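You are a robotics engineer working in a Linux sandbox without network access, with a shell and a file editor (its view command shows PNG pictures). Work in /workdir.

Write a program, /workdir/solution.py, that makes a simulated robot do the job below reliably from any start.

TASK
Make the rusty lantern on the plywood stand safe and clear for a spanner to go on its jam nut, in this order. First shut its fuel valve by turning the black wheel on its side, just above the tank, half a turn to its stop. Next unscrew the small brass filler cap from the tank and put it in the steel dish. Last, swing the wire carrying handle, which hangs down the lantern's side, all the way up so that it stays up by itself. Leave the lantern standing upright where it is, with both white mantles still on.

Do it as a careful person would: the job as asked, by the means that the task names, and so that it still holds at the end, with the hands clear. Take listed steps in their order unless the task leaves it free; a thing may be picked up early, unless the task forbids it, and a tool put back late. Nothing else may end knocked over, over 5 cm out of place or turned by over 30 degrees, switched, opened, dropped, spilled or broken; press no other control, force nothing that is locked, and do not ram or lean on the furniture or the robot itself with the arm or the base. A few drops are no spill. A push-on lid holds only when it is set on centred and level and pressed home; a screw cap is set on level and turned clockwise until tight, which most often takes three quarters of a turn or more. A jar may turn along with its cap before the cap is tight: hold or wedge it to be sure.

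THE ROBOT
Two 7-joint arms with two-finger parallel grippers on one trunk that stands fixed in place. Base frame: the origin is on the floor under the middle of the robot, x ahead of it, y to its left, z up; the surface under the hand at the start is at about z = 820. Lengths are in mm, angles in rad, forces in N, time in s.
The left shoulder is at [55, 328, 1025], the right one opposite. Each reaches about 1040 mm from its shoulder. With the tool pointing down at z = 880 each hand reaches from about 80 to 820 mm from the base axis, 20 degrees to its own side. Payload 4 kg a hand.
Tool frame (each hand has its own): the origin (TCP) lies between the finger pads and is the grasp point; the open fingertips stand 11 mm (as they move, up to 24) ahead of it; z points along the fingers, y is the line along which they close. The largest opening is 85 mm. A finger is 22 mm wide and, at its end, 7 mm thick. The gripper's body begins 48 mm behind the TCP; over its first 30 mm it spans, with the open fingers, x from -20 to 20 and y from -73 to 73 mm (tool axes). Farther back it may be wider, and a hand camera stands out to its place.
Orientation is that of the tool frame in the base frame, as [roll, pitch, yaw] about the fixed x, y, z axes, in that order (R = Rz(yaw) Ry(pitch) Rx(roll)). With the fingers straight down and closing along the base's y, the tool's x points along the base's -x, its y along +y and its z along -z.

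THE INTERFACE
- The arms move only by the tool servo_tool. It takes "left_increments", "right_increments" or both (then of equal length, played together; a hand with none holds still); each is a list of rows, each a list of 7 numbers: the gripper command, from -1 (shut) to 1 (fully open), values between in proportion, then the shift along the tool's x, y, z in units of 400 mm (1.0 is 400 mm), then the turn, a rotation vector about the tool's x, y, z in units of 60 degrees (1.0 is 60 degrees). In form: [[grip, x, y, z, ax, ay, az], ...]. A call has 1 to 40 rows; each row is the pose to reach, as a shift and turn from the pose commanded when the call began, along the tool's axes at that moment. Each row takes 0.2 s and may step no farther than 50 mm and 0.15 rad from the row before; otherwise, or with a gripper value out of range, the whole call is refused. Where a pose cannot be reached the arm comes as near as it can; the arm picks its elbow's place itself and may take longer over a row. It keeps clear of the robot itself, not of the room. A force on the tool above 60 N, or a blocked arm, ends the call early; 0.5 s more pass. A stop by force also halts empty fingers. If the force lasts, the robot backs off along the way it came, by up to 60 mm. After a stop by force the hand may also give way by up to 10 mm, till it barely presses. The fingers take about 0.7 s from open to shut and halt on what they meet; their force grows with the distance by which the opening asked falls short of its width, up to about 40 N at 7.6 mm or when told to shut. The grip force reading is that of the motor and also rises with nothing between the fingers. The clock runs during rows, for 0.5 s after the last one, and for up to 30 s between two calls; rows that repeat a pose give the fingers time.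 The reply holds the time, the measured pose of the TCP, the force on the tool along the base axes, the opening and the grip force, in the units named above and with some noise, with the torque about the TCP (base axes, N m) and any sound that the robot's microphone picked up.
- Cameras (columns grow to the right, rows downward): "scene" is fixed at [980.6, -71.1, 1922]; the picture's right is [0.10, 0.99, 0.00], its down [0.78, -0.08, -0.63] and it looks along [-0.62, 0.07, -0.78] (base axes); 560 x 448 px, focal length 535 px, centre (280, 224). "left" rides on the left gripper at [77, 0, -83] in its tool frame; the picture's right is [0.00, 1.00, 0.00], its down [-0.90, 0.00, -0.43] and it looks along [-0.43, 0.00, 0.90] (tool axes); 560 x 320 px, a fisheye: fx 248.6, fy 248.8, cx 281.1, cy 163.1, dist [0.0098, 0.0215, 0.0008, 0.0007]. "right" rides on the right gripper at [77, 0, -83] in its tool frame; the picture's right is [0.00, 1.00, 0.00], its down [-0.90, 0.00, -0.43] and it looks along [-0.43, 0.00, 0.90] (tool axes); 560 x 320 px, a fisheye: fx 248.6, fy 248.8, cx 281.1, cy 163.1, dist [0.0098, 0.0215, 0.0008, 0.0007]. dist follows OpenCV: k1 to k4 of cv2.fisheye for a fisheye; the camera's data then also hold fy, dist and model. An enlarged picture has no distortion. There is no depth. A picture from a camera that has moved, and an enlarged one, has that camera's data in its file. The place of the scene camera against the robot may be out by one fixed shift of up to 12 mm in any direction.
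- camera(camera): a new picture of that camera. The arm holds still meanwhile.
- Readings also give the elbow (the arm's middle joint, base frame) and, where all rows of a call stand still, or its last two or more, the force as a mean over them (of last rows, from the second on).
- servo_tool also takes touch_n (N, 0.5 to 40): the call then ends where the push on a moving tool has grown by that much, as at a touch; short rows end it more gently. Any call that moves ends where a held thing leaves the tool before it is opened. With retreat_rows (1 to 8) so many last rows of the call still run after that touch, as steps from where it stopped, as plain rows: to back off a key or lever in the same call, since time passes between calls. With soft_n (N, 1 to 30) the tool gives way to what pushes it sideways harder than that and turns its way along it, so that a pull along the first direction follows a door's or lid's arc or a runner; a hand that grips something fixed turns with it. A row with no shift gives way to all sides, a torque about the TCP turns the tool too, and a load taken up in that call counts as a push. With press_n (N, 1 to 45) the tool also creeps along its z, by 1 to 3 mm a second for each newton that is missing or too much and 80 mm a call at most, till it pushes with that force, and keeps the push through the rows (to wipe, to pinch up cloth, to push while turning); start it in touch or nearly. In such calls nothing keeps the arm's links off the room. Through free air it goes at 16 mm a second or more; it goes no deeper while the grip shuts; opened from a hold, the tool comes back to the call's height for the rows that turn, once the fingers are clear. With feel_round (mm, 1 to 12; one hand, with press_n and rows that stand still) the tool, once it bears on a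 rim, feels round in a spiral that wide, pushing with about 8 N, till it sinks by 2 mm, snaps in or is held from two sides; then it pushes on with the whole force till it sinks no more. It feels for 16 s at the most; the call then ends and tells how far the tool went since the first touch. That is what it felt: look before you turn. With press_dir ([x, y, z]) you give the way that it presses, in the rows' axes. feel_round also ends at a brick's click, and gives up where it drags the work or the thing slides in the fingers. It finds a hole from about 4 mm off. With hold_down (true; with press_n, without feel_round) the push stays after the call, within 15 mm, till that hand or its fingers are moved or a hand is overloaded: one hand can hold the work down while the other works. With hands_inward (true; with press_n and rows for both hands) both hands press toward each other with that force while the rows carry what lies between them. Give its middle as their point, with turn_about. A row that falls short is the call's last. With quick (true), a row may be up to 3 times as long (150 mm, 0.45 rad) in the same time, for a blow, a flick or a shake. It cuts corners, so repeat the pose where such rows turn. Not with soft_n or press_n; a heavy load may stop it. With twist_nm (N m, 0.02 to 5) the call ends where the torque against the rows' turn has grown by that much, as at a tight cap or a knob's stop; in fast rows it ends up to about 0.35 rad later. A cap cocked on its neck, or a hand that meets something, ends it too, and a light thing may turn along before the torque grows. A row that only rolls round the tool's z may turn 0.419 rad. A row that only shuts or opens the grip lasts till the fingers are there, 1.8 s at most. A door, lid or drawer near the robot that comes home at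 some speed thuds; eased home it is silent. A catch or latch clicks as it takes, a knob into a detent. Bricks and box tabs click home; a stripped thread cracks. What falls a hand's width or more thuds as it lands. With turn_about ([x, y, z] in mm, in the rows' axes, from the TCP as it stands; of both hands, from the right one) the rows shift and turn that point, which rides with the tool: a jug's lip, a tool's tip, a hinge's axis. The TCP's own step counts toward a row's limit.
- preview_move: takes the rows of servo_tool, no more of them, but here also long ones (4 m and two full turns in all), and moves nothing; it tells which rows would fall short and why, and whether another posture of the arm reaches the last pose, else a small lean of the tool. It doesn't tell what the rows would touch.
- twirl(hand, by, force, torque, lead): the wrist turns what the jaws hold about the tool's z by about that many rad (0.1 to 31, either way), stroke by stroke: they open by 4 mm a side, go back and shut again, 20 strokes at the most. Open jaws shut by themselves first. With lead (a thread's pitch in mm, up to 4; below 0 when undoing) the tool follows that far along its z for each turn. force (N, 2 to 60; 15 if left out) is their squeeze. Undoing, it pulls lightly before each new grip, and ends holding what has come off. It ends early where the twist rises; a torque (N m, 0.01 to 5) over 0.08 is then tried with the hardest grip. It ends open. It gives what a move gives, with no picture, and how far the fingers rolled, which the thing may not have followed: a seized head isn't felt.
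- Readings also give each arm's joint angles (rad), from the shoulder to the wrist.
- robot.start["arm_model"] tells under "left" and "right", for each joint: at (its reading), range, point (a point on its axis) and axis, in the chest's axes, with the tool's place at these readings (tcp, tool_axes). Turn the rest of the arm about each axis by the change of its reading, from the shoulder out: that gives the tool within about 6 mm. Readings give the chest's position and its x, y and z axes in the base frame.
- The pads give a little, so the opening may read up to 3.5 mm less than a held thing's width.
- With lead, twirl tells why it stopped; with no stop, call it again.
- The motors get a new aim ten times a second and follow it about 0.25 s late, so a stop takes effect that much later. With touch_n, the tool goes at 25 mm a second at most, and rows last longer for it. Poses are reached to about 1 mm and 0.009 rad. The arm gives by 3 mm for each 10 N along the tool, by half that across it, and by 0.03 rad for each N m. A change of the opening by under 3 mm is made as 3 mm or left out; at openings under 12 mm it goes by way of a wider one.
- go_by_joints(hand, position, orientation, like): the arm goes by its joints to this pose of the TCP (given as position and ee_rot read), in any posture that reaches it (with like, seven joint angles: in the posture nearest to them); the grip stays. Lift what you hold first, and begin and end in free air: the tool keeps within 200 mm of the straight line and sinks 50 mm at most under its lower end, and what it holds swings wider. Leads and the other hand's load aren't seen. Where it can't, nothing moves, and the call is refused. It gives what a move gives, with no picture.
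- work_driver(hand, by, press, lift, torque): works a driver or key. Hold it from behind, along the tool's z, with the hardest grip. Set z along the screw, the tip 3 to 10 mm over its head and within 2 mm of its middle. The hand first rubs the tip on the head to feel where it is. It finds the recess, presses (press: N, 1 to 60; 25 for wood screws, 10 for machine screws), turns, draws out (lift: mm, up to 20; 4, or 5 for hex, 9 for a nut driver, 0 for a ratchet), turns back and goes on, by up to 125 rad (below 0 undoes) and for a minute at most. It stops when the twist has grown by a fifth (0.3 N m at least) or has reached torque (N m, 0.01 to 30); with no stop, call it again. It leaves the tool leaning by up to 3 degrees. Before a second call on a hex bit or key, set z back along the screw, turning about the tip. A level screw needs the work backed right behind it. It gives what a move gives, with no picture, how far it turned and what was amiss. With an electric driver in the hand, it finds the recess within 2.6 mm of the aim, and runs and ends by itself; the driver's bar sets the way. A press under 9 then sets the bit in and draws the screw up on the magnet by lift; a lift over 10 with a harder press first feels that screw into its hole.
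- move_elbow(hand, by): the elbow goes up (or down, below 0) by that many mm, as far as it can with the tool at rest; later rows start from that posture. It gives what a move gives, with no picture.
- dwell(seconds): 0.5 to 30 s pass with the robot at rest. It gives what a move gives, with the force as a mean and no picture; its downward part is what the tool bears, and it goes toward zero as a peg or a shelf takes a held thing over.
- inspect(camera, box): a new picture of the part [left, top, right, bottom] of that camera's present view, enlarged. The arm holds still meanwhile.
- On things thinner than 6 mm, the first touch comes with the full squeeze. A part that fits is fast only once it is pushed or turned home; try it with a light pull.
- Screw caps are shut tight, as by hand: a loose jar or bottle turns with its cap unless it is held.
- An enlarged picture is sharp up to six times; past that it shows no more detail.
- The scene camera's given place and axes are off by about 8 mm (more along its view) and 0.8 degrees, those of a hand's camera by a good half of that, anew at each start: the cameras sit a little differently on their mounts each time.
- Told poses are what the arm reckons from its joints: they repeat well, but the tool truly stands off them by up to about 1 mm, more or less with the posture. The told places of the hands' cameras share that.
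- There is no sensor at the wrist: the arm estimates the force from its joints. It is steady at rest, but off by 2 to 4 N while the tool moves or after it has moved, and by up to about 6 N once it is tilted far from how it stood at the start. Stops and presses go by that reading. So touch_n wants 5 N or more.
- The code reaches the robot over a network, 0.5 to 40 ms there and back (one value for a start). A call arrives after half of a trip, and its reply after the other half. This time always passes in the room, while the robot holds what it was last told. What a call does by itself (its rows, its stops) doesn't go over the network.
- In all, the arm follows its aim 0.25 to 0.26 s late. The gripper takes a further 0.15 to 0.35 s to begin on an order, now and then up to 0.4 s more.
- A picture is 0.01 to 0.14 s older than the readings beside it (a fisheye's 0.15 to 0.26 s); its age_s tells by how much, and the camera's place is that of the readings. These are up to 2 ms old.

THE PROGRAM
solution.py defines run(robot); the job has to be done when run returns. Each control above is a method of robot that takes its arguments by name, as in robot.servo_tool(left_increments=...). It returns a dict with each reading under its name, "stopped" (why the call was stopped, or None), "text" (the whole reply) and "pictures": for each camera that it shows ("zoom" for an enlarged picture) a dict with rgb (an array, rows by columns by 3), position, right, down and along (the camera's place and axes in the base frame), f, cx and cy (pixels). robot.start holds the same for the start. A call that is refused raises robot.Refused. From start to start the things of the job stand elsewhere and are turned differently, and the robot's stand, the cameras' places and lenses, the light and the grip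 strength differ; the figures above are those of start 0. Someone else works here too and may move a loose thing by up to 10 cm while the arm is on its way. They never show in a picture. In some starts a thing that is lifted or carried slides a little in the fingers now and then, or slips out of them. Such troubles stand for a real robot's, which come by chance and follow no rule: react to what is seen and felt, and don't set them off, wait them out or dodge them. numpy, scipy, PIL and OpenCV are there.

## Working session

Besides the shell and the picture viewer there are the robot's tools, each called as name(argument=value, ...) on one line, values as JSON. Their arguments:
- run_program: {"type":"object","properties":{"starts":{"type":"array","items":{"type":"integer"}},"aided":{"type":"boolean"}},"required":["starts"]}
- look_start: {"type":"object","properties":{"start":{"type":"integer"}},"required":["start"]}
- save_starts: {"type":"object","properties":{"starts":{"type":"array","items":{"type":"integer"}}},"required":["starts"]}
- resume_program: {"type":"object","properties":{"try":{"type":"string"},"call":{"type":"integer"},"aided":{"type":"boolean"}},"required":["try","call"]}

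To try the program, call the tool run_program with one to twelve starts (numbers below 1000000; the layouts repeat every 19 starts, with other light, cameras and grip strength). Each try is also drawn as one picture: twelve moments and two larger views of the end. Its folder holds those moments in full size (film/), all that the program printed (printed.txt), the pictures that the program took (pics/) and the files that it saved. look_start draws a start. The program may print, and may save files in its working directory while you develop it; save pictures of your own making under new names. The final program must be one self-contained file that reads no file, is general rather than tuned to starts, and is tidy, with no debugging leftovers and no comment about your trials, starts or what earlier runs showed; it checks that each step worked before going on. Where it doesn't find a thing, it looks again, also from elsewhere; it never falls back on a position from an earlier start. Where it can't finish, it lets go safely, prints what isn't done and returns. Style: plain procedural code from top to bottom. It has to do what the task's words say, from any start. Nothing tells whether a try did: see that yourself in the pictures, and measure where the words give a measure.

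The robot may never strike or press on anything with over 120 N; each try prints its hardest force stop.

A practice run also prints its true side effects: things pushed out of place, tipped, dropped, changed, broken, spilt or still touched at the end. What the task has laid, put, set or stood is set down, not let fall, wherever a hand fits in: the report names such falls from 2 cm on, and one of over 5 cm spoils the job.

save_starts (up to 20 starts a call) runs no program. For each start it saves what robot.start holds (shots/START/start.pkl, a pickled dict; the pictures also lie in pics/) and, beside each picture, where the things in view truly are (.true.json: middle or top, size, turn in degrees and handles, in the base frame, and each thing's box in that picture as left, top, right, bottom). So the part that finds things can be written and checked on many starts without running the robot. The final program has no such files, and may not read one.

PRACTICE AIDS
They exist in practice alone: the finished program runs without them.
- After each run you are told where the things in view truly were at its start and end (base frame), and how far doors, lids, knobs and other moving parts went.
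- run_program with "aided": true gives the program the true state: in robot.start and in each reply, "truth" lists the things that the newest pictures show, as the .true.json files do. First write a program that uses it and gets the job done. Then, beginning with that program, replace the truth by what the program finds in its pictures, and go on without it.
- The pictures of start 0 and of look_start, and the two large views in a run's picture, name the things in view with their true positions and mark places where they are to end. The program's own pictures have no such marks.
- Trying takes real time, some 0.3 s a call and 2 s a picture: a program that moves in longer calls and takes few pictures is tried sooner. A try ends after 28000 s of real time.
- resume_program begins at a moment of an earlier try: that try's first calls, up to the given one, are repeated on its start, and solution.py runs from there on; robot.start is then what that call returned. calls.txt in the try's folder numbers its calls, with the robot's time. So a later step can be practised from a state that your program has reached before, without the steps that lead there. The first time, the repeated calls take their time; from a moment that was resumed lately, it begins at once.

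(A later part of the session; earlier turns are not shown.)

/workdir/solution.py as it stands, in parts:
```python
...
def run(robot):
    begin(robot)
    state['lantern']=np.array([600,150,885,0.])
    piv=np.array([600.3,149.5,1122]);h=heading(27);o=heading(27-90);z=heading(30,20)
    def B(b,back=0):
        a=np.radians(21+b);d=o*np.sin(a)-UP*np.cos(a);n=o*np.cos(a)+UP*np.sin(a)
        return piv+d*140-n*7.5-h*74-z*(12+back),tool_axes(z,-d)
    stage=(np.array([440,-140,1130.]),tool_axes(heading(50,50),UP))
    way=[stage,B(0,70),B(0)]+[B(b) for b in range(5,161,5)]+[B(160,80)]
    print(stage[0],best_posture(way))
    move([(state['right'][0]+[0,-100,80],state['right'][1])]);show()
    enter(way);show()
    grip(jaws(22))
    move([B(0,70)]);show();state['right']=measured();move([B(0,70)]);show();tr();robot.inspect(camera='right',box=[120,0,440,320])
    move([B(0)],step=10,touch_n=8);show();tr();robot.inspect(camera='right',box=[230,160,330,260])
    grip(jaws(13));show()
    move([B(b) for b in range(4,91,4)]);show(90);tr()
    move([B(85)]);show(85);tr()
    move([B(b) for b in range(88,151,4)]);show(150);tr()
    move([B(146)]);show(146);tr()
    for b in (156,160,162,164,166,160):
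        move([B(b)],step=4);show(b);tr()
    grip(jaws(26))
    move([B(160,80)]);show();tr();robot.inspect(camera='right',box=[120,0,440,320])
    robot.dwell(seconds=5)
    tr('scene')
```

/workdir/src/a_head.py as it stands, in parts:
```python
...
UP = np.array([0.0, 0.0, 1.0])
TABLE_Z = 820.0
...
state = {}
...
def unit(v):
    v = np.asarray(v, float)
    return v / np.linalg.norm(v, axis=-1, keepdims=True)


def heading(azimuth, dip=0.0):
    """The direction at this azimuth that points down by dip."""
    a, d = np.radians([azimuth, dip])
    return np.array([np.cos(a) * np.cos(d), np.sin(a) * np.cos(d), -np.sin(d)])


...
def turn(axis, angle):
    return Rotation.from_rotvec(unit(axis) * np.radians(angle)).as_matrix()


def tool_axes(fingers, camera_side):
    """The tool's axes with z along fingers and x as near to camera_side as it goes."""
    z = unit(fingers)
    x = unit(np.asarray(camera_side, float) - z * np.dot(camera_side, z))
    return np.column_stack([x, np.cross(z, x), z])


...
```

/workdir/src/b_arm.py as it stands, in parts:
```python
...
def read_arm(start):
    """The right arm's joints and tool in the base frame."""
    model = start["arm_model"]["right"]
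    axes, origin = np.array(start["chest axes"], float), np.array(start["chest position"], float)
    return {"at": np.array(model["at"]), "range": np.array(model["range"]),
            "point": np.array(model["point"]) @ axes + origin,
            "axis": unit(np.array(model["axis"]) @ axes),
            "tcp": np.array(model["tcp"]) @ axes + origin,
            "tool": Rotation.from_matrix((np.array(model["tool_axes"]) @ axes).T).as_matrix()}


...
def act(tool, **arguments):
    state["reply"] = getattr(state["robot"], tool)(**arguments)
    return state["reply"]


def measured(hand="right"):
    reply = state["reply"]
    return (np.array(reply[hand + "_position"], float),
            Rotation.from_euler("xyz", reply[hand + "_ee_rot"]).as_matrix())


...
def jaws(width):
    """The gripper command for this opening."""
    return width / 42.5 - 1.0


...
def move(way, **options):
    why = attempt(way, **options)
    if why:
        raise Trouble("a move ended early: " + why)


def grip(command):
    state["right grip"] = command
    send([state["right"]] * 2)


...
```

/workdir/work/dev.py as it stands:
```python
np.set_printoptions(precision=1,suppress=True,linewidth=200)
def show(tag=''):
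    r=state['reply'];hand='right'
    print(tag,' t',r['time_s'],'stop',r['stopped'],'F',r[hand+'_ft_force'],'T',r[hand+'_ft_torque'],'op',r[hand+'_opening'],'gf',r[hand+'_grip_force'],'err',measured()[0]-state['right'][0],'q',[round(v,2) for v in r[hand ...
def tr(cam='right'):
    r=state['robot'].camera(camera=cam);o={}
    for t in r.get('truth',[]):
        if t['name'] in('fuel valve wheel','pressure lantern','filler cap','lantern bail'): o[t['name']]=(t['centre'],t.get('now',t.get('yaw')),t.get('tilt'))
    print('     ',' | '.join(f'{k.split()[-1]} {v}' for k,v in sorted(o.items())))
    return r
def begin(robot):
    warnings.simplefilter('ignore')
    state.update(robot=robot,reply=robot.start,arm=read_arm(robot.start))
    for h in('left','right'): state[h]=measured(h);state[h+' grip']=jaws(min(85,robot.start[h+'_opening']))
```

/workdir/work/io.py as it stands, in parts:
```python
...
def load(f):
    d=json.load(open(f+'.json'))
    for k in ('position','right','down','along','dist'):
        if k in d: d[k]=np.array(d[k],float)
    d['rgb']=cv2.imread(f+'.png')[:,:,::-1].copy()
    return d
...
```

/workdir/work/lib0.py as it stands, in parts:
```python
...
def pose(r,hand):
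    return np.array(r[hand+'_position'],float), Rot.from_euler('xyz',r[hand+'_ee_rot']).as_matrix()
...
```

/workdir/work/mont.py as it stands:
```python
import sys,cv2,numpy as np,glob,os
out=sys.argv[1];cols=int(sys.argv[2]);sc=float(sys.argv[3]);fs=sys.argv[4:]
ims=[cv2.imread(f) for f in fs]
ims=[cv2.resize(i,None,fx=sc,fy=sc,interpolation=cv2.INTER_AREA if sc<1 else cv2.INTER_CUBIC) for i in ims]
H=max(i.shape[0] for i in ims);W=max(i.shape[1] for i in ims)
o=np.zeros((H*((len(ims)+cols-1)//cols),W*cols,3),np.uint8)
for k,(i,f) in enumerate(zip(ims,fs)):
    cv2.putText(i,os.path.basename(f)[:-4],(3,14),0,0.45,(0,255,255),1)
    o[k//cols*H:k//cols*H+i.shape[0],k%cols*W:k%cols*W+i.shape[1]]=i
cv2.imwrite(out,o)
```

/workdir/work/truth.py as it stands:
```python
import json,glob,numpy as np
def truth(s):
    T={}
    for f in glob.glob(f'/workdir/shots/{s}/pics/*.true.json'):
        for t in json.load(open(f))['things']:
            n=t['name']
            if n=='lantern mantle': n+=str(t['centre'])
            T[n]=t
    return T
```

View /workdir/runs/013_start0/film.png

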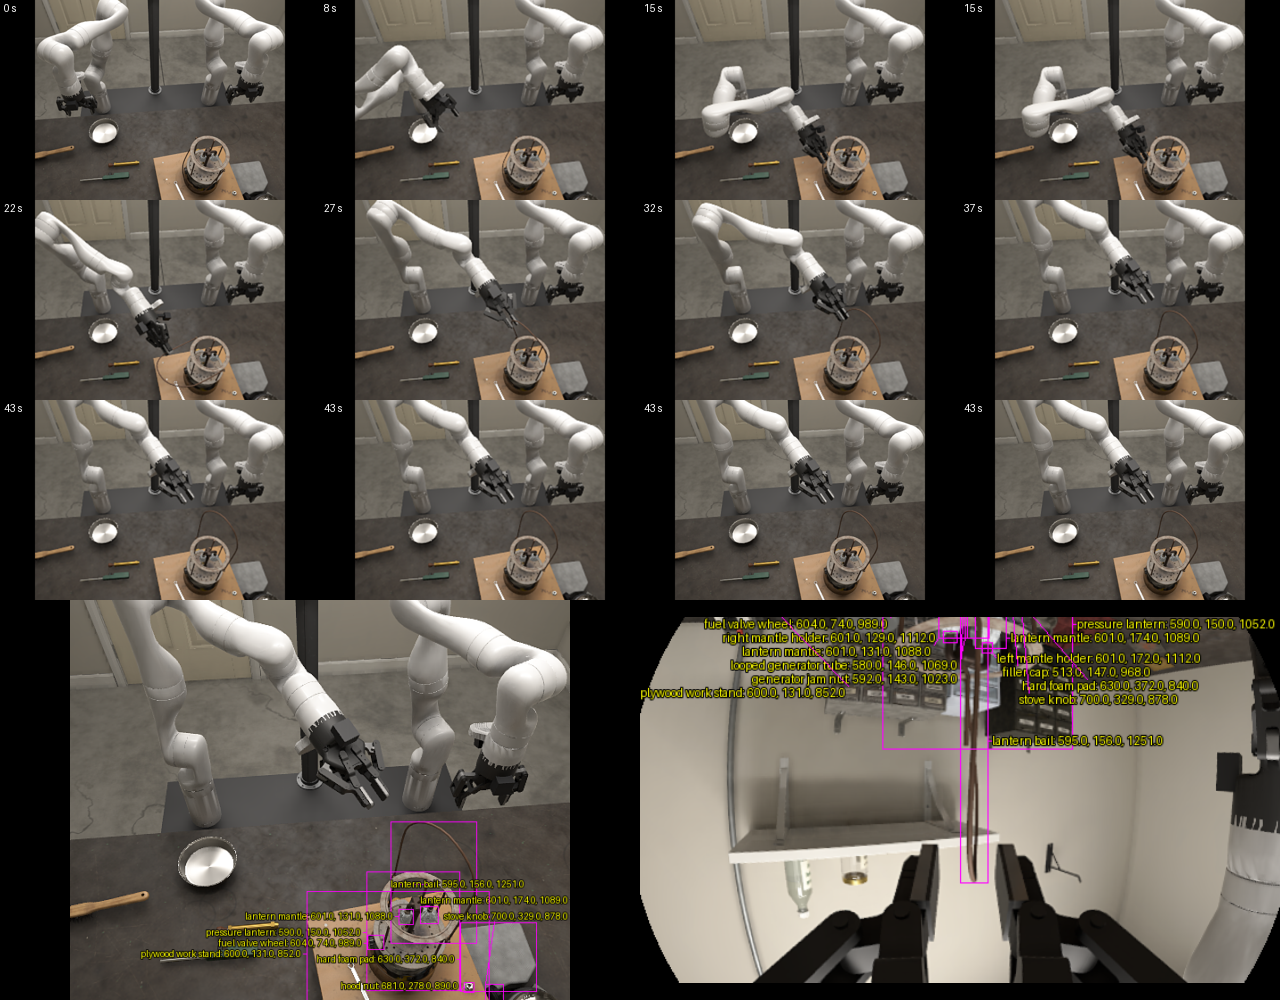

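View /workdir/work/m.png

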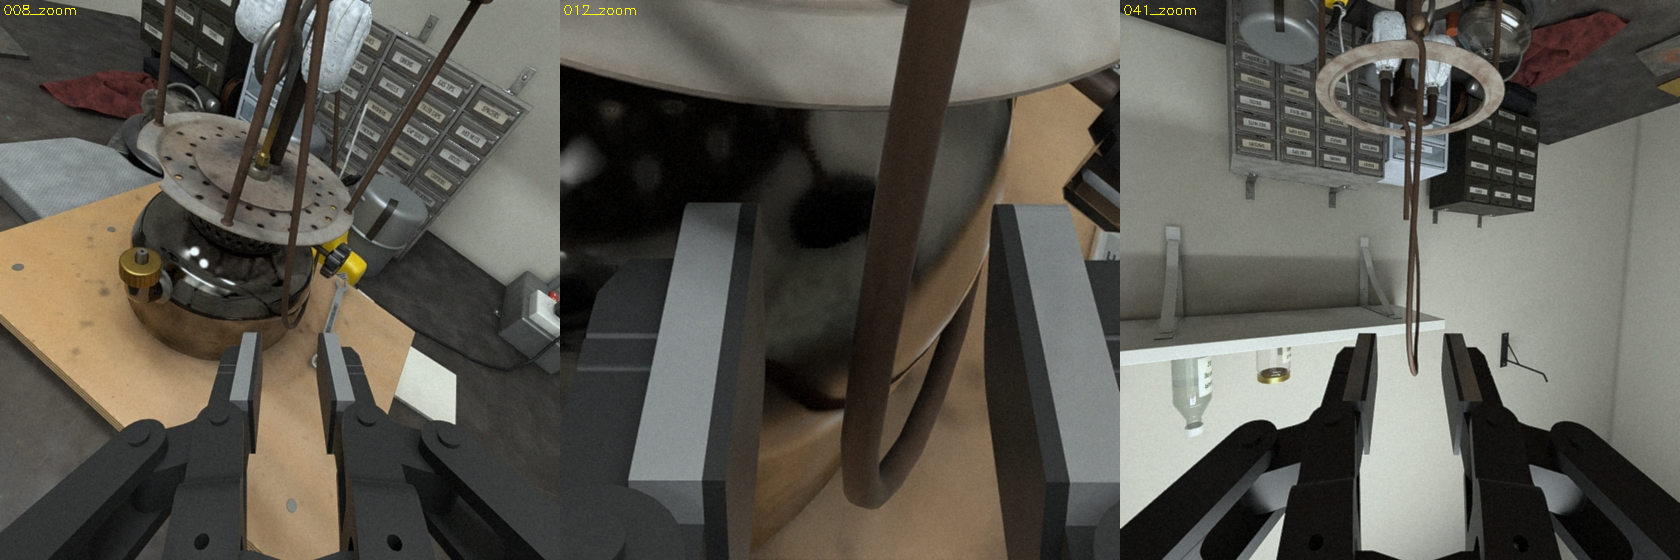

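```bash
cd /workdir; grep -n "" runs/013_start0/calls.txt | cut -c1-110 | sed -n 8,20p; cat src/a_head.py src/b_arm.py work/dev.py > solution.py; cat >> solution.py <<'EOF'
def run(robot):
    warnings.simplefilter('ignore')
    state.update(robot=robot)
    act('dwell',seconds=0.5)
    state['right']=measured();state['right grip']=jaws(13)
    piv=np.array([600.3,149.5,1122]);h=heading(27);o=heading(27-90);z=heading(30,20)
    def B(b,back=0):
        a=np.radians(21+b);d=o*np.sin(a)-UP*np.cos(a);n=o*np.cos(a)+UP*np.sin(a)
        return piv+d*140-n*7.5-h*74-z*(12+back),tool_axes(z,-d)
    last=90
    for b in (120,135,145,152,170,176,184,192):
        move([B(c) for c in np.linspace(last,b,8)[1:]]);last=b
        def bail():
            return [(t['now']) for t in robot.camera(camera='scene')['truth'] if t['name']=='lantern bail']
        a=bail()
        grip(jaws(40));act('dwell',seconds=3);print(b,a,bail(),state['reply']['right_ft_force'])
        grip(jaws(13))
EOF
```

```text
8:8 15.4 s servo_tool
9:9 15.4 s camera
10:10 15.5 s inspect
11:11 16.8 s servo_tool
12:12 21.8 s servo_tool
13:13 21.8 s camera
14:14 22.6 s servo_tool
15:15 22.6 s camera
16:16 26.3 s servo_tool
17:17 26.4 s camera
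18:18 27.2 s servo_tool
19:19 27.2 s camera
20:20 29.2 s servo_tool
```

resume_program(try="013_start0", call=12, aided=true)

```text
start 0: the program ran to its end; ended at 90 s after 49 calls; force stops 0; side effects: lantern bail is still touched; picture: runs/014_start0/film.png
truly, at the start (base frame, mm): fuel valve wheel middle [604.0, 74.0, 989.0], turned to 180.0 degrees (shut 0.0, open 180.0); pressure lantern middle [590.0, 150.0, 1052.0], turned -90.0 degrees; parts dish top [300.0, -294.0, 834.0], turned 110.0 degrees; lantern bail middle [620.0, 108.0, 1003.0], turned to -0.0 degrees (shut 0.0, open 160.0); lantern mantle middle [601.0, 174.0, 1089.0], turned -90.0 degrees; filler cap middle [513.0, 147.0, 968.0], turned -90.0 degrees; looped generator tube middle [580.0, 146.0, 1069.0], turned -90.0 degrees; steel parts dish middle [300.0, -294.0, 841.0], turned 110.0 degrees; lantern mantle middle [601.0, 131.0, 1088.0], turned -90.0 degrees; generator jam nut middle [592.0, 144.0, 1023.0], turned to 0.0 degrees (shut 0.0, open 1440.0); pump plunger middle [480.0, -250.0, 830.0], slid to 0.0 (shut 0.0, open 90.0); lighter trigger middle [524.0, -259.0, 829.0], slid to -0.0 (shut 0.0, open 9.0); brass hand pump middle [480.0, -180.0, 830.0], turned 90.0 degrees; long gas lighter middle [536.0, -283.0, 829.0], turned -90.0 degrees; hard foam pad middle [630.0, 372.0, 840.0], turned -90.0 degrees; wire brush middle [400.0, -570.0, 840.0], turned -82.0 degrees
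truly, at the end (base frame, mm): fuel valve wheel middle [605.0, 74.0, 989.0], turned to 180.0 degrees (shut 0.0, open 180.0); pressure lantern middle [590.0, 150.0, 1052.0], turned -90.0 degrees; parts dish top [300.0, -294.0, 834.0], turned 110.0 degrees; lantern bail middle [564.0, 215.0, 1227.0], turned to 194.2 degrees (shut 0.0, open 160.0); left mantle holder middle [601.0, 172.0, 1112.0], turned to 0.0 degrees (shut 0.0, open 8.0); right mantle holder middle [601.0, 129.0, 1112.0], turned to 0.0 degrees (shut 0.0, open 8.0); lantern mantle middle [601.0, 174.0, 1089.0], turned -90.0 degrees; lantern mantle middle [601.0, 131.0, 1088.0], turned -90.0 degrees; looped generator tube middle [580.0, 146.0, 1069.0], turned -90.0 degrees; generator jam nut middle [592.0, 144.0, 1023.0], turned to 0.0 degrees (shut 0.0, open 1440.0); filler cap middle [513.0, 147.0, 968.0], turned -90.0 degrees; hard foam pad middle [630.0, 372.0, 840.0], turned -90.0 degrees; hood nut middle [681.0, 278.0, 890.0], turned -90.0 degrees; cable tie tail middle [795.0, 165.0, 989.0], turned to -0.0 degrees (shut 0.0, open -80.0); plywood work stand middle [600.0, 131.0, 852.0], turned -84.0 degrees; stove knob middle [700.0, 329.0, 878.0], turned -69.0 degrees
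truly, parts that move: fuel valve wheel turns from 0 (shut) to 180 (open) degrees: 180 at the start, 180 to 180 on the way, 180 at the end; lantern bail turns from 0 (shut) to 160 (open) degrees: -0 at the start, -0 to 199.9 on the way, 194.2 at the end; generator jam nut turns from 0 (shut) to 1440 (open) degrees: 0 at the start, 0 to 0 on the way, 0 at the end; pump plunger slides from 0 (shut) to 90 (open) mm: 0 at the start, 0 to 0 on the way, 0 at the end; lighter trigger slides from 0 (shut) to 9 (open) mm: -0 at the start, -0 to -0 on the way, -0 at the end; cable tie tail turns from 0 (shut) to -80 (open) degrees: -0 at the start, -0 to -0 on the way, -0 at the end; glue gun trigger turns from 0 (shut) to 16 (open) degrees: -0 at the start, -0 to -0 on the way, -0 at the end; stove case handle turns from 0 (shut) to 90 (open) degrees: -0 at the start, -0 to -0 on the way, -0 at the end
120 [118.7] [112.8] [-0.6, 2.8, 1.0]
135 [133.7] [128.5] [1.5, 1.6, 0.2]
145 [143.6] [138.5] [0.5, 1.7, 0.0]
152 [150.7] [145.6] [0.2, 1.2, 2.5]
170 [172.0] [177.6] [2.0, 1.5, 1.9]
176 [178.1] [183.7] [2.8, 1.1, 0.7]
184 [186.3] [191.7] [1.0, 2.4, 0.7]
192 [194.1] [199.9] [1.9, 2.4, 0.7]
```

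```bash
cd /workdir; python3 - <<'EOF'
s=open('solution.py').read()
s=s.replace("for b in (120,135,145,152,170,176,184,192):","for b in (150,153,154,155,156,157,158,160,161,162,163,164,165,164,163,162,161,160,158,156,154,152):")
s=s.replace("np.linspace(last,b,8)[1:]]);last=b","np.linspace(last,b,14 if last==90 else 5)[1:]]);last=b;txt=state['reply']['text']")
s=s.replace("print(b,a,bail(),state['reply']['right_ft_force'])","print(b,a,bail(),[l for l in txt.split('\\n') if 'sound' in l or 'click' in l])")
s=s.replace("grip(jaws(40))","grip(jaws(26))")
open('solution.py','w').write(s)
EOF
```

```text
(no output)
```

resume_program(try="013_start0", call=12, aided=true)

```text
start 0: the program ran to its end; ended at 194 s after 133 calls; force stops 0; side effects: lantern bail is still touched; picture: runs/015_start0/film.png
truly, at the start (base frame, mm): fuel valve wheel middle [604.0, 74.0, 989.0], turned to 180.0 degrees (shut 0.0, open 180.0); pressure lantern middle [590.0, 150.0, 1052.0], turned -90.0 degrees; parts dish top [300.0, -294.0, 834.0], turned 110.0 degrees; lantern bail middle [620.0, 108.0, 1003.0], turned to -0.0 degrees (shut 0.0, open 160.0); lantern mantle middle [601.0, 174.0, 1089.0], turned -90.0 degrees; filler cap middle [513.0, 147.0, 968.0], turned -90.0 degrees; looped generator tube middle [580.0, 146.0, 1069.0], turned -90.0 degrees; steel parts dish middle [300.0, -294.0, 841.0], turned 110.0 degrees; lantern mantle middle [601.0, 131.0, 1088.0], turned -90.0 degrees; generator jam nut middle [592.0, 144.0, 1023.0], turned to 0.0 degrees (shut 0.0, open 1440.0); pump plunger middle [480.0, -250.0, 830.0], slid to 0.0 (shut 0.0, open 90.0); lighter trigger middle [524.0, -259.0, 829.0], slid to -0.0 (shut 0.0, open 9.0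); brass hand pump middle [480.0, -180.0, 830.0], turned 90.0 degrees; long gas lighter middle [536.0, -283.0, 829.0], turned -90.0 degrees; hard foam pad middle [630.0, 372.0, 840.0], turned -90.0 degrees; wire brush middle [400.0, -570.0, 840.0], turned -82.0 degrees
truly, at the end (base frame, mm): fuel valve wheel middle [605.0, 74.0, 989.0], turned to 180.0 degrees (shut 0.0, open 180.0); pressure lantern middle [590.0, 150.0, 1052.0], turned -90.0 degrees; parts dish top [300.0, -294.0, 834.0], turned 110.0 degrees; lantern bail middle [607.0, 133.0, 1250.0], turned to 150.6 degrees (shut 0.0, open 160.0); right mantle holder middle [601.0, 129.0, 1112.0], turned to 0.0 degrees (shut 0.0, open 8.0); left mantle holder middle [601.0, 172.0, 1112.0], turned to 0.0 degrees (shut 0.0, open 8.0); lantern mantle middle [601.0, 131.0, 1088.0], turned -90.0 degrees; looped generator tube middle [580.0, 146.0, 1069.0], turned -90.0 degrees; lantern mantle middle [601.0, 174.0, 1089.0], turned -90.0 degrees; generator jam nut middle [592.0, 143.0, 1023.0], turned to 0.0 degrees (shut 0.0, open 1440.0); filler cap middle [513.0, 146.0, 968.0], turned -90.0 degrees; hard foam pad middle [630.0, 372.0, 840.0], turned -90.0 degrees; cable tie tail middle [795.0, 165.0, 989.0], turned to -0.0 degrees (shut 0.0, open -80.0); hood nut middle [681.0, 278.0, 890.0], turned -90.0 degrees; five-sixteenths spanner middle [670.0, 54.0, 887.0], turned 18.0 degrees; plywood work stand middle [600.0, 131.0, 852.0], turned -84.0 degrees
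truly, parts that move: fuel valve wheel turns from 0 (shut) to 180 (open) degrees: 180 at the start, 180 to 180 on the way, 180 at the end; lantern bail turns from 0 (shut) to 160 (open) degrees: -0 at the start, -0 to 169.7 on the way, 150.6 at the end; generator jam nut turns from 0 (shut) to 1440 (open) degrees: 0 at the start, 0 to 0 on the way, 0 at the end; pump plunger slides from 0 (shut) to 90 (open) mm: 0 at the start, 0 to 0 on the way, 0 at the end; lighter trigger slides from 0 (shut) to 9 (open) mm: -0 at the start, -0 to -0 on the way, -0 at the end; right mantle holder turns from 0 (shut) to 8 (open) degrees: 0 at the start, 0 to 0 on the way, 0 at the end; left mantle holder turns from 0 (shut) to 8 (open) degrees: 0 at the start, 0 to 0 on the way, 0 at the end; cable tie tail turns from 0 (shut) to -80 (open) degrees: -0 at the start, -0 to -0 on the way, -0 at the end
150 [148.6] [146.3] []
153 [151.8] [149.3] []
154 [152.7] [150.3] []
155 [154.0] [151.3] []
156 [154.6] [152.2] []
157 [155.9] [155.9] []
158 [156.6] [156.7] []
160 [158.7] [158.7] []
161 [159.9] [159.9] []
162 [160.5] [160.7] []
163 [164.8] [167.6] []
164 [165.8] [168.7] []
165 [166.6] [169.7] []
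164 [165.7] [168.8] []
163 [164.7] [167.6] []
162 [164.0] [166.8] []
161 [162.9] [165.6] []
160 [161.9] [161.9] []
158 [159.9] [159.9] []
156 [157.3] [157.3] []
154 [152.4] [150.1] []
152 [150.6] [148.1] []
```

```bash
cd /workdir; cat > src/c_model.py <<'EOF'


# ---------------------------------------------------------------- the shapes of the things
# The lantern's own frame has its origin under the middle of the tank. An outline is
# an array of point pairs: a point on an edge, and one a millimetre farther along it.

STAND_Z = TABLE_Z + 65.0
CAP = np.array([-86.9, -3.2, 80.5])
CAP_WIDTH = 22.0
WHEEL_AZIMUTH = -87.3
WHEEL_FACE = 82.4 * heading(WHEEL_AZIMUTH) + 104.0 * UP
WHEEL_WIDTH = 26.0
HINGE = 237.0 * UP
HINGE_AZIMUTH = 27.0
HANGING, UPRIGHT = 21.0, 180.5
WIRE = 2.1
BOW = CubicSpline(np.arange(17), [
    [-75.1, 8, 2.5], [-74.9, 40, 0.9], [-74.8, 80, -2.5], [-74.8, 115, -5.5], [-73.3, 145, -8.0],
    [-68.0, 170, -8.2], [-46.6, 195, -4.2], [-21.5, 212, -3.0], [2.6, 216, -4.5], [20.2, 214, -0.6],
    [46.8, 195, 3.2], [67.0, 170, 1.7], [75.0, 145, 4.1], [78.2, 115, 3.1], [75.5, 80, 4.1],
    [74.9, 40, 2.2], [74.6, 8, -0.2]])
SOLID_DISCS = [(124, 70), (105, 36), (75, 50), (60, 64), (45, 72), (30, 74), (15, 74), (5, 74)]
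DISH_RIM, DISH_FLOOR = (74.0, 42.0), (52.0, 3.0)


def circle(radius, height, count, first=0.0, last=360.0):
    a = np.radians(np.linspace(first, last, count, endpoint=False))[:, None] + [0.0, 1.0 / radius]
    return np.stack([radius * np.cos(a), radius * np.sin(a), np.full_like(a, height)], -1)


def upright_line(foot, length, count):
    heights = np.linspace(0.0, length, count)[:, None] + [0.0, 1.0]
    return foot + heights[..., None] * UP


def handle_axes(swing):
    """Rows: along the hinge, from it to the bow's top, and the way the bow swings up."""
    hinge = heading(HINGE_AZIMUTH)
    outward = turn(hinge, swing) @ -UP
    return np.array([hinge, outward, np.cross(hinge, outward)])


def handle_outline(swing):
    u = np.linspace(0, 16, 49)
    return HINGE + np.stack([BOW(u), BOW(u) + unit(BOW(u, 1))], 1) @ handle_axes(swing)


def round_outline():
    """The lantern's edges that look the same however it is turned."""
    return np.vstack([circle(71.1, 239.7, 40), circle(56.9, 239.7, 32), circle(72.8, 123.3, 40),
                      circle(76.0, 1.0, 40)])


def lantern_outline(swing):
    """The lantern's edges and wires, and the radius of each (none for an edge)."""
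    label = circle(9.2, 0.0, 12) @ tool_axes(heading(WHEEL_AZIMUTH), UP).T + WHEEL_FACE
    edges = np.vstack([round_outline(), label, circle(10.7, 3.7, 12) + CAP])
    posts = [upright_line(67.1 * heading(27.5 + 90 * k) + 131 * UP, 102, 10) for k in range(4)]
    wires = np.vstack(posts + [upright_line(275 * UP, 55, 8)] + ([handle_outline(swing)] if swing else []))
    return np.vstack([edges, wires]), np.repeat([0.0, WIRE], [len(edges), len(wires)])


def placed(points, pose):
    """Points of the lantern's frame in the base frame; pose is x, y, z and yaw."""
    return points @ turn(UP, pose[3]).T + pose[:3]


def unhidden(points, pose, eye):
    """Which of these points the lantern's own body leaves in sight of eye."""
    seen = np.ones(len(points), bool)
    points, eye = points - pose[:3], eye - pose[:3]
    for height, radius in SOLID_DISCS:
        share = (height - points[:, 2]) / (eye[2] - points[:, 2] + 1e-9)
        crossing = points + share[:, None] * (eye - points)
        seen &= ~((share > 0) & (share < 1) & (np.abs(points[:, 2] - height) > 1.5)
                  & (np.hypot(crossing[:, 0], crossing[:, 1]) < radius))
    return seen
EOF
cat > src/d_see.py <<'EOF'


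# ---------------------------------------------------------------- pictures

def project(picture, points):
    """Where points of the base frame lie in a picture, and how far they are ahead of it."""
    x, y, z = np.moveaxis((points - picture["position"]) @ camera_axes(picture), -1, 0)
    aside = np.hypot(x, y) + 1e-9
    if picture.get("model") == "fisheye":
        a = np.arctan2(aside, z)
        spread = a * (1 + sum(k * a ** (2 * n + 2) for n, k in enumerate(picture["dist"])))
    else:
        spread = aside / np.maximum(z, 1.0)
    pixels = np.stack([x, y], -1) * (picture["f"] * spread / aside)[..., None]
    return pixels + [picture["cx"], picture["cy"]], z


def camera_axes(picture):
    return np.column_stack([picture["right"], picture["down"], picture["along"]])


def sample(image, pixels):
    """The image's values at these places, and zero outside of it."""
    flat = (pixels.reshape(-1, 2) - 0.5).astype(np.float32)
    rows = np.resize(flat, (len(flat) // 1000 + 1, 1000, 2))
    values = cv2.remap(image, rows, None, cv2.INTER_LINEAR)
    return values.reshape(-1, *image.shape[2:])[:len(flat)].reshape(pixels.shape[:-1] + image.shape[2:])


def toned(picture):
    """The picture smoothed, with its dark parts lifted."""
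    return cv2.GaussianBlur(np.sqrt(picture["rgb"].astype(np.float32) * 255), (0, 0), 1.0)


def edge_field(picture, blur):
    """The direction of the edges at each pixel as a doubled angle, of length 1 at most."""
    gy, gx = np.gradient(toned(picture), axis=(0, 1))
    field = np.stack([(gx * gx - gy * gy).sum(2), (2 * gx * gy).sum(2)], -1)
    field /= (gx * gx + gy * gy).sum(2, keepdims=True) + 40.0
    return cv2.GaussianBlur(field, (0, 0), blur)


def agreement(picture, field, outlines):
    """How well the picture's edges run along each point of these outlines."""
    pixels = project(picture, outlines)[0]
    tx, ty = np.moveaxis(unit(pixels[..., 1, :] - pixels[..., 0, :] + 1e-9), -1, 0)
    found = sample(field, pixels[..., 0, :])
    return found[..., 0] * (ty * ty - tx * tx) - found[..., 1] * 2 * tx * ty


def grid(centre, reach, step):
    """Level places round centre, as far as reach in x and y."""
    x, y = np.meshgrid(*[np.arange(-r, r + 0.1, step) for r in np.broadcast_to(reach, 2)])
    return centre + np.column_stack([x.ravel(), y.ravel(), np.zeros(x.size)])


def best_places(picture, outline, places, count):
    """The places, well apart, at which the outline agrees best with the picture."""
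    scale = picture["f"] / np.median(np.linalg.norm(places - picture["position"], axis=1))
    field = edge_field(picture, 2.0 * scale)
    scores = np.concatenate([agreement(picture, field, part[:, None, None] + outline).mean(1)
                             for part in np.array_split(places, len(places) // 2000 + 1)])
    chosen = []
    for _ in range(count):
        best = np.argmax(scores)
        chosen.append((places[best], scores[best]))
        scores[np.linalg.norm(places - places[best], axis=1) < 25] = -1
    return chosen
EOF
cat > work/t8.py <<'EOF'
for f in ('a_head','b_arm','c_model','d_see'): exec(open(f'src/{f}.py').read())
exec(open('work/truth.py').read())
import pickle,time
np.set_printoptions(precision=2,suppress=True,linewidth=200)
for s in range(19):
    st=pickle.load(open(f'shots/{s}/start.pkl','rb'));p=st['pictures']['scene'];T=truth(s)
    L=np.array(T['lantern bail']['pivot'][:2]+[885]);D=np.array(T['steel parts dish']['centre'][:2]+[820])
    t=time.time()
    a=best_places(p,round_outline(),grid(np.array([550,0,885.]),(400,600),5),3)
    b=best_places(p,np.vstack([circle(*DISH_RIM,40),circle(*DISH_FLOOR,30)]),grid(np.array([550,0,820.]),(400,700),5),3)
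    print(s,*[f'{(x-L)[:2]} {v:.2f}' for x,v in a],'|',*[f'{(x-D)[:2]} {v:.2f}' for x,v in b],round(time.time()-t,1))
print({k:(type(v),v if k!='rgb' else v.shape) for k,v in st['pictures']['right'].items()})
EOF
python3 work/t8.py
```

```text
0 [10.  0.] 0.46 [ 55. -35.] 0.21 [-35.  30.] 0.19 | [ 5. -1.] 0.60 [30. -6.] 0.39 [20. 19.] 0.34 2.8
1 [-15.   0.] 0.51 [-290. -215.] 0.20 [-105. -155.] 0.18 | [-16.   9.] 0.53 [14. -1.] 0.32 [-16. -16.] 0.29 2.6
2 [  5. -10.] 0.39 [ 25. -65.] 0.20 [-170. -335.] 0.18 | [ 3. -6.] 0.42 [ 18. -26.] 0.37 [28. -1.] 0.30 2.6
3 [-10.  15.] 0.40 [ 25. -35.] 0.22 [-165. -410.] 0.20 | [-17.  15.] 0.53 [8. 5.] 0.36 [458. 715.] 0.29 2.7
4 [-15.   5.] 0.49 [-30. 145.] 0.30 [-45. 335.] 0.24 | [-9. -3.] 0.46 [  1. -28.] 0.34 [531. 732.] 0.32 2.6
5 [-25.   0.] 0.46 [-370. -520.] 0.21 [-150. -400.] 0.19 | [-38.  -2.] 0.54 [2. 8.] 0.38 [-13. -12.] 0.31 2.6Traceback (most recent call last):
  File "/workdir/work/t8.py", line 7, in <module>
    L=np.array(T['lantern bail']['pivot'][:2]+[885]);D=np.array(T['steel parts dish']['centre'][:2]+[820])
                                                                ~^^^^^^^^^^^^^^^^^^^^
KeyError: 'steel parts dish'
```

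```bash
cd /workdir; sed -i "s/T\['steel parts dish'\]\['centre'\]/T['parts dish']['top']/" work/t8.py; python3 work/t8.py 2>&1 | tail -16
```

```text
4 [-15.   5.] 0.49 [-30. 145.] 0.30 [-45. 335.] 0.24 | [-9. -3.] 0.46 [  1. -28.] 0.34 [531. 732.] 0.32 3.0
5 [-25.   0.] 0.46 [-370. -520.] 0.21 [-150. -400.] 0.19 | [-38.  -2.] 0.54 [2. 8.] 0.38 [-13. -12.] 0.31 2.6
6 [ 0. -5.] 0.59 [-95. 135.] 0.21 [25.  0.] 0.18 | [ 7. -1.] 0.53 [ 52. -21.] 0.41 [162. 614.] 0.30 2.7
7 [15. 20.] 0.47 [200. 305.] 0.20 [-5.  5.] 0.19 | [ 44. -13.] 0.42 [19. 17.] 0.39 [214. 602.] 0.29 2.6
8 [10.  0.] 0.41 [295. -25.] 0.18 [  60. -120.] 0.18 | [13. -3.] 0.45 [ 28. -23.] 0.41 [393. 342.] 0.33 2.7
9 [ 10. -15.] 0.50 [ 40. -55.] 0.22 [-150. -320.] 0.18 | [ 22. -16.] 0.48 [ 42. -31.] 0.30 [337. 274.] 0.29 2.8
10 [ 5. 10.] 0.44 [  0. 180.] 0.21 [160. 285.] 0.20 | [ 1. -5.] 0.45 [ 21. -30.] 0.41 [321. 420.] 0.36 2.5
11 [-15.   5.] 0.56 [-70. 140.] 0.29 [  30. -110.] 0.24 | [-14.  11.] 0.55 [141. 786.] 0.44 [ 11. -14.] 0.40 2.5
12 [-15.  30.] 0.47 [-35. 175.] 0.29 [   5. -105.] 0.21 | [-19.  21.] 0.45 [-4. -4.] 0.40 [566. 376.] 0.32 2.7
13 [-5. -5.] 0.49 [  0. 105.] 0.24 [-320. -350.] 0.20 | [344. 598.] 0.43 [ 4. -2.] 0.40 [344. 623.] 0.34 2.4
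14 [-10.  -5.] 0.42 [ 20. -40.] 0.27 [ 40. -60.] 0.20 | [-11. -14.] 0.49 [ 14. -19.] 0.38 [414. 506.] 0.31 2.2
15 [-10.   0.] 0.35 [-165. -325.] 0.22 [ 10. -15.] 0.22 | [-6. -1.] 0.57 [19. -1.] 0.41 [14. 24.] 0.33 2.8
16 [20.  5.] 0.40 [  5. 115.] 0.20 [  50. -120.] 0.18 | [20. -7.] 0.48 [ 35. -27.] 0.42 [360. 418.] 0.31 3.3
17 [ 15. -10.] 0.30 [ 35. -25.] 0.20 [ -85. -135.] 0.20 | [ 20. -12.] 0.47 [ 45. -17.] 0.36 [35.  8.] 0.28 2.3
18 [-15.   0.] 0.42 [ 30. -30.] 0.20 [-80.  45.] 0.18 | [-13.  -3.] 0.51 [227. 252.] 0.32 [257. 227.] 0.27 2.3
{'position': (<class 'numpy.ndarray'>, array([ 296.7, -334.2, 1211.7])), 'right': (<class 'numpy.ndarray'>, array([-0.,  1.,  0.])), 'down': (<class 'numpy.ndarray'>, array([0.9 , 0.  , 0.43])), 'along': (<class 'numpy.ndarray'>, array([ 0.43,  0.  , -0.9 ])), 'f': (<class 'float'>, 248.6), 'cx': (<class 'float'>, 281.1), 'cy': (<class 'float'>, 163.1), 'fy': (<class 'float'>, 248.8), 'dist': (<class 'numpy.ndarray'>, array([0.01, 0.02, 0.  , 0.  ])), 'model': (<class 'str'>, 'fisheye'), 'age_s': (<class 'float'>, 0.241), 'rgb': (<class 'numpy.ndarray'>, (320, 560, 3))}
```

```bash
cd /workdir; ls runs/010_start0/pics/*.png runs/011_start0/pics/*.png | xargs -n1 basename | tr '\n' ' '; cut -c1-150 runs/011_start0/printed.txt | tail -22; python3 work/mont.py work/m.png 4 0.7 $(ls runs/011_start0/pics/*zoom.png | tail -6) $(ls runs/011_start0/pics/*right.png | tail -2)
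```

```text
118_scene.png 121_right.png 123_right.png 124_zoom.png 129_right.png 131_right.png 132_zoom.png 137_right.png 139_right.png 140_zoom.png 145_right.png 147_right.png 148_zoom.png 153_right.png 155_right.png 156_zoom.png 161_right.png 163_right.png 164_zoom.png 169_right.png 171_right.png 172_zoom.png 177_right.png 179_right.png 180_zoom.png 184_right.png 187_right.png 188_zoom.png 192_right.png 194_right.png 195_zoom.png 200_right.png 202_right.png 203_zoom.png 207_right.png 210_right.png 211_zoom.png 214_scene.png 098_right.png 102_right.png 105_right.png 106_zoom.png 113_right.png 117_right.png 120_right.png 121_zoom.png 128_right.png 131_right.png 135_right.png 136_zoom.png 143_right.png 146_right.png 149_right.png 150_zoom.png 157_right.png 160_right.png 163_right.png 164_zoom.png up 3  t 136.4 stop None F [2.7, 0.0, -2.6] T [-0.37, 0.6, 0.22] op 22.1 gf 39.9 err [ 0.5  0.7 -0.3] q [0.27, 0.67, -0.94, 1.78, -1.56, -0.63, -1.44]
      cap ([513.0, 147.0, 973.0], -28.0, 1) | wheel ([604.0, 75.0, 991.0], 0.0, None) | bail ([620.0, 109.0, 1004.0], -0.0, None) | lantern ([591.0, 1
up 6  t 138.5 stop None F [2.1, 0.1, -2.9] T [-0.23, 0.54, 0.2] op 22.1 gf 39.7 err [ 0.4  1.  -0.3] q [0.27, 0.66, -0.94, 1.77, -1.58, -0.63, -1.42]
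      cap ([513.0, 148.0, 976.0], -29.0, 2) | wheel ([605.0, 75.0, 993.0], 0.0, None) | bail ([621.0, 110.0, 1005.0], -0.0, None) | lantern ([592.0, 1
stroke 2  t 148.8 stop None F [-0.3, 0.7, 2.8] T [-0.46, 0.37, 0.03] op 22.1 gf 39.9 err [-0.5  0.7  1. ] q [0.28, 0.66, -0.92, 1.78, -1.55, -0.62, -1
      cap ([511.0, 147.0, 971.0], 32.0, 0) | wheel ([603.0, 75.0, 989.0], 0.0, None) | bail ([618.0, 109.0, 1003.0], -0.0, None) | lantern ([588.0, 15
up 3  t 150.9 stop None F [0.9, 0.6, -2.3] T [-0.36, 0.37, 0.03] op 22.1 gf 39.6 err [ 0.4  0.4 -1.1] q [0.28, 0.66, -0.92, 1.78, -1.57, -0.62, -1.44]
      cap ([512.0, 147.0, 972.0], 32.0, 0) | wheel ([604.0, 74.0, 990.0], 0.0, None) | bail ([620.0, 109.0, 1003.0], -0.0, None) | lantern ([590.0, 15
up 6  t 153.0 stop None F [2.0, 0.9, -2.6] T [-0.48, 0.49, 0.04] op 22.1 gf 39.9 err [ 0.7  0.7 -1.2] q [0.28, 0.66, -0.93, 1.77, -1.58, -0.62, -1.43]
      cap ([513.0, 147.0, 975.0], 32.0, 1) | wheel ([605.0, 75.0, 992.0], 0.0, None) | bail ([621.0, 109.0, 1004.0], -0.0, None) | lantern ([591.0, 15
stroke 3  t 162.5 stop None F [0.3, 1.1, 2.9] T [-0.46, 0.21, 0.06] op 22.1 gf 40.1 err [-0.5  0.5  0.8] q [0.28, 0.66, -0.92, 1.78, -1.54, -0.62, -1.
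      cap ([511.0, 147.0, 972.0], 92.0, 0) | wheel ([603.0, 74.0, 989.0], 0.0, None) | bail ([618.0, 109.0, 1003.0], -0.0, None) | lantern ([588.0, 15
up 3  t 164.7 stop None F [0.3, 2.0, 1.9] T [-0.55, 0.08, -0.07] op 22.1 gf 40.1 err [-0.6  0.3  0.3] q [0.28, 0.66, -0.92, 1.78, -1.56, -0.62, -1.45]
      cap ([511.0, 147.0, 974.0], 92.0, 0) | wheel ([603.0, 74.0, 989.0], 0.0, None) | bail ([618.0, 109.0, 1003.0], -0.0, None) | lantern ([588.0, 15
up 6  t 166.8 stop None F [0.1, 1.7, 0.6] T [-0.45, 0.11, -0.14] op 22.1 gf 40.3 err [0.3 0.3 0.6] q [0.28, 0.65, -0.93, 1.78, -1.57, -0.62, -1.44]
      cap ([512.0, 147.0, 977.0], 92.0, 0) | wheel ([603.0, 74.0, 989.0], 0.0, None) | bail ([618.0, 109.0, 1003.0], -0.0, None) | lantern ([588.0, 15
stroke 4  t 175.9 stop None F [2.1, 2.5, 1.5] T [-0.49, 0.15, -0.41] op 22.1 gf 39.8 err [-0.1 -0.   0.4] q [0.29, 0.66, -0.92, 1.79, -1.54, -0.62, -1
      cap ([512.0, 146.0, 971.0], 138.0, 0) | wheel ([628.0, 156.0, 989.0], 0.0, None) | bail ([615.0, 192.0, 1003.0], -0.0, None) | lantern ([565.0, 
up 3  t 178.1 stop None F [0.3, 1.0, 0.6] T [-0.26, 0.1, -0.13] op 22.1 gf 39.8 err [-0.4  0.2  0.5] q [0.28, 0.66, -0.92, 1.78, -1.57, -0.62, -1.44]
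      cap ([511.0, 146.0, 974.0], 138.0, 0) | wheel ([628.0, 156.0, 989.0], 0.0, None) | bail ([615.0, 192.0, 1003.0], -0.0, None) | lantern ([565.0, 
up 6  t 180.2 stop None F [-0.5, 1.7, 0.9] T [-0.32, 0.01, -0.15] op 22.1 gf 39.9 err [-0.1  0.4  0.2] q [0.28, 0.65, -0.93, 1.77, -1.58, -0.62, -1.43
      cap ([511.0, 147.0, 977.0], 138.0, 0) | wheel ([628.0, 156.0, 989.0], 0.0, None) | bail ([615.0, 192.0, 1003.0], -0.0, None) | lantern ([565.0, 
```

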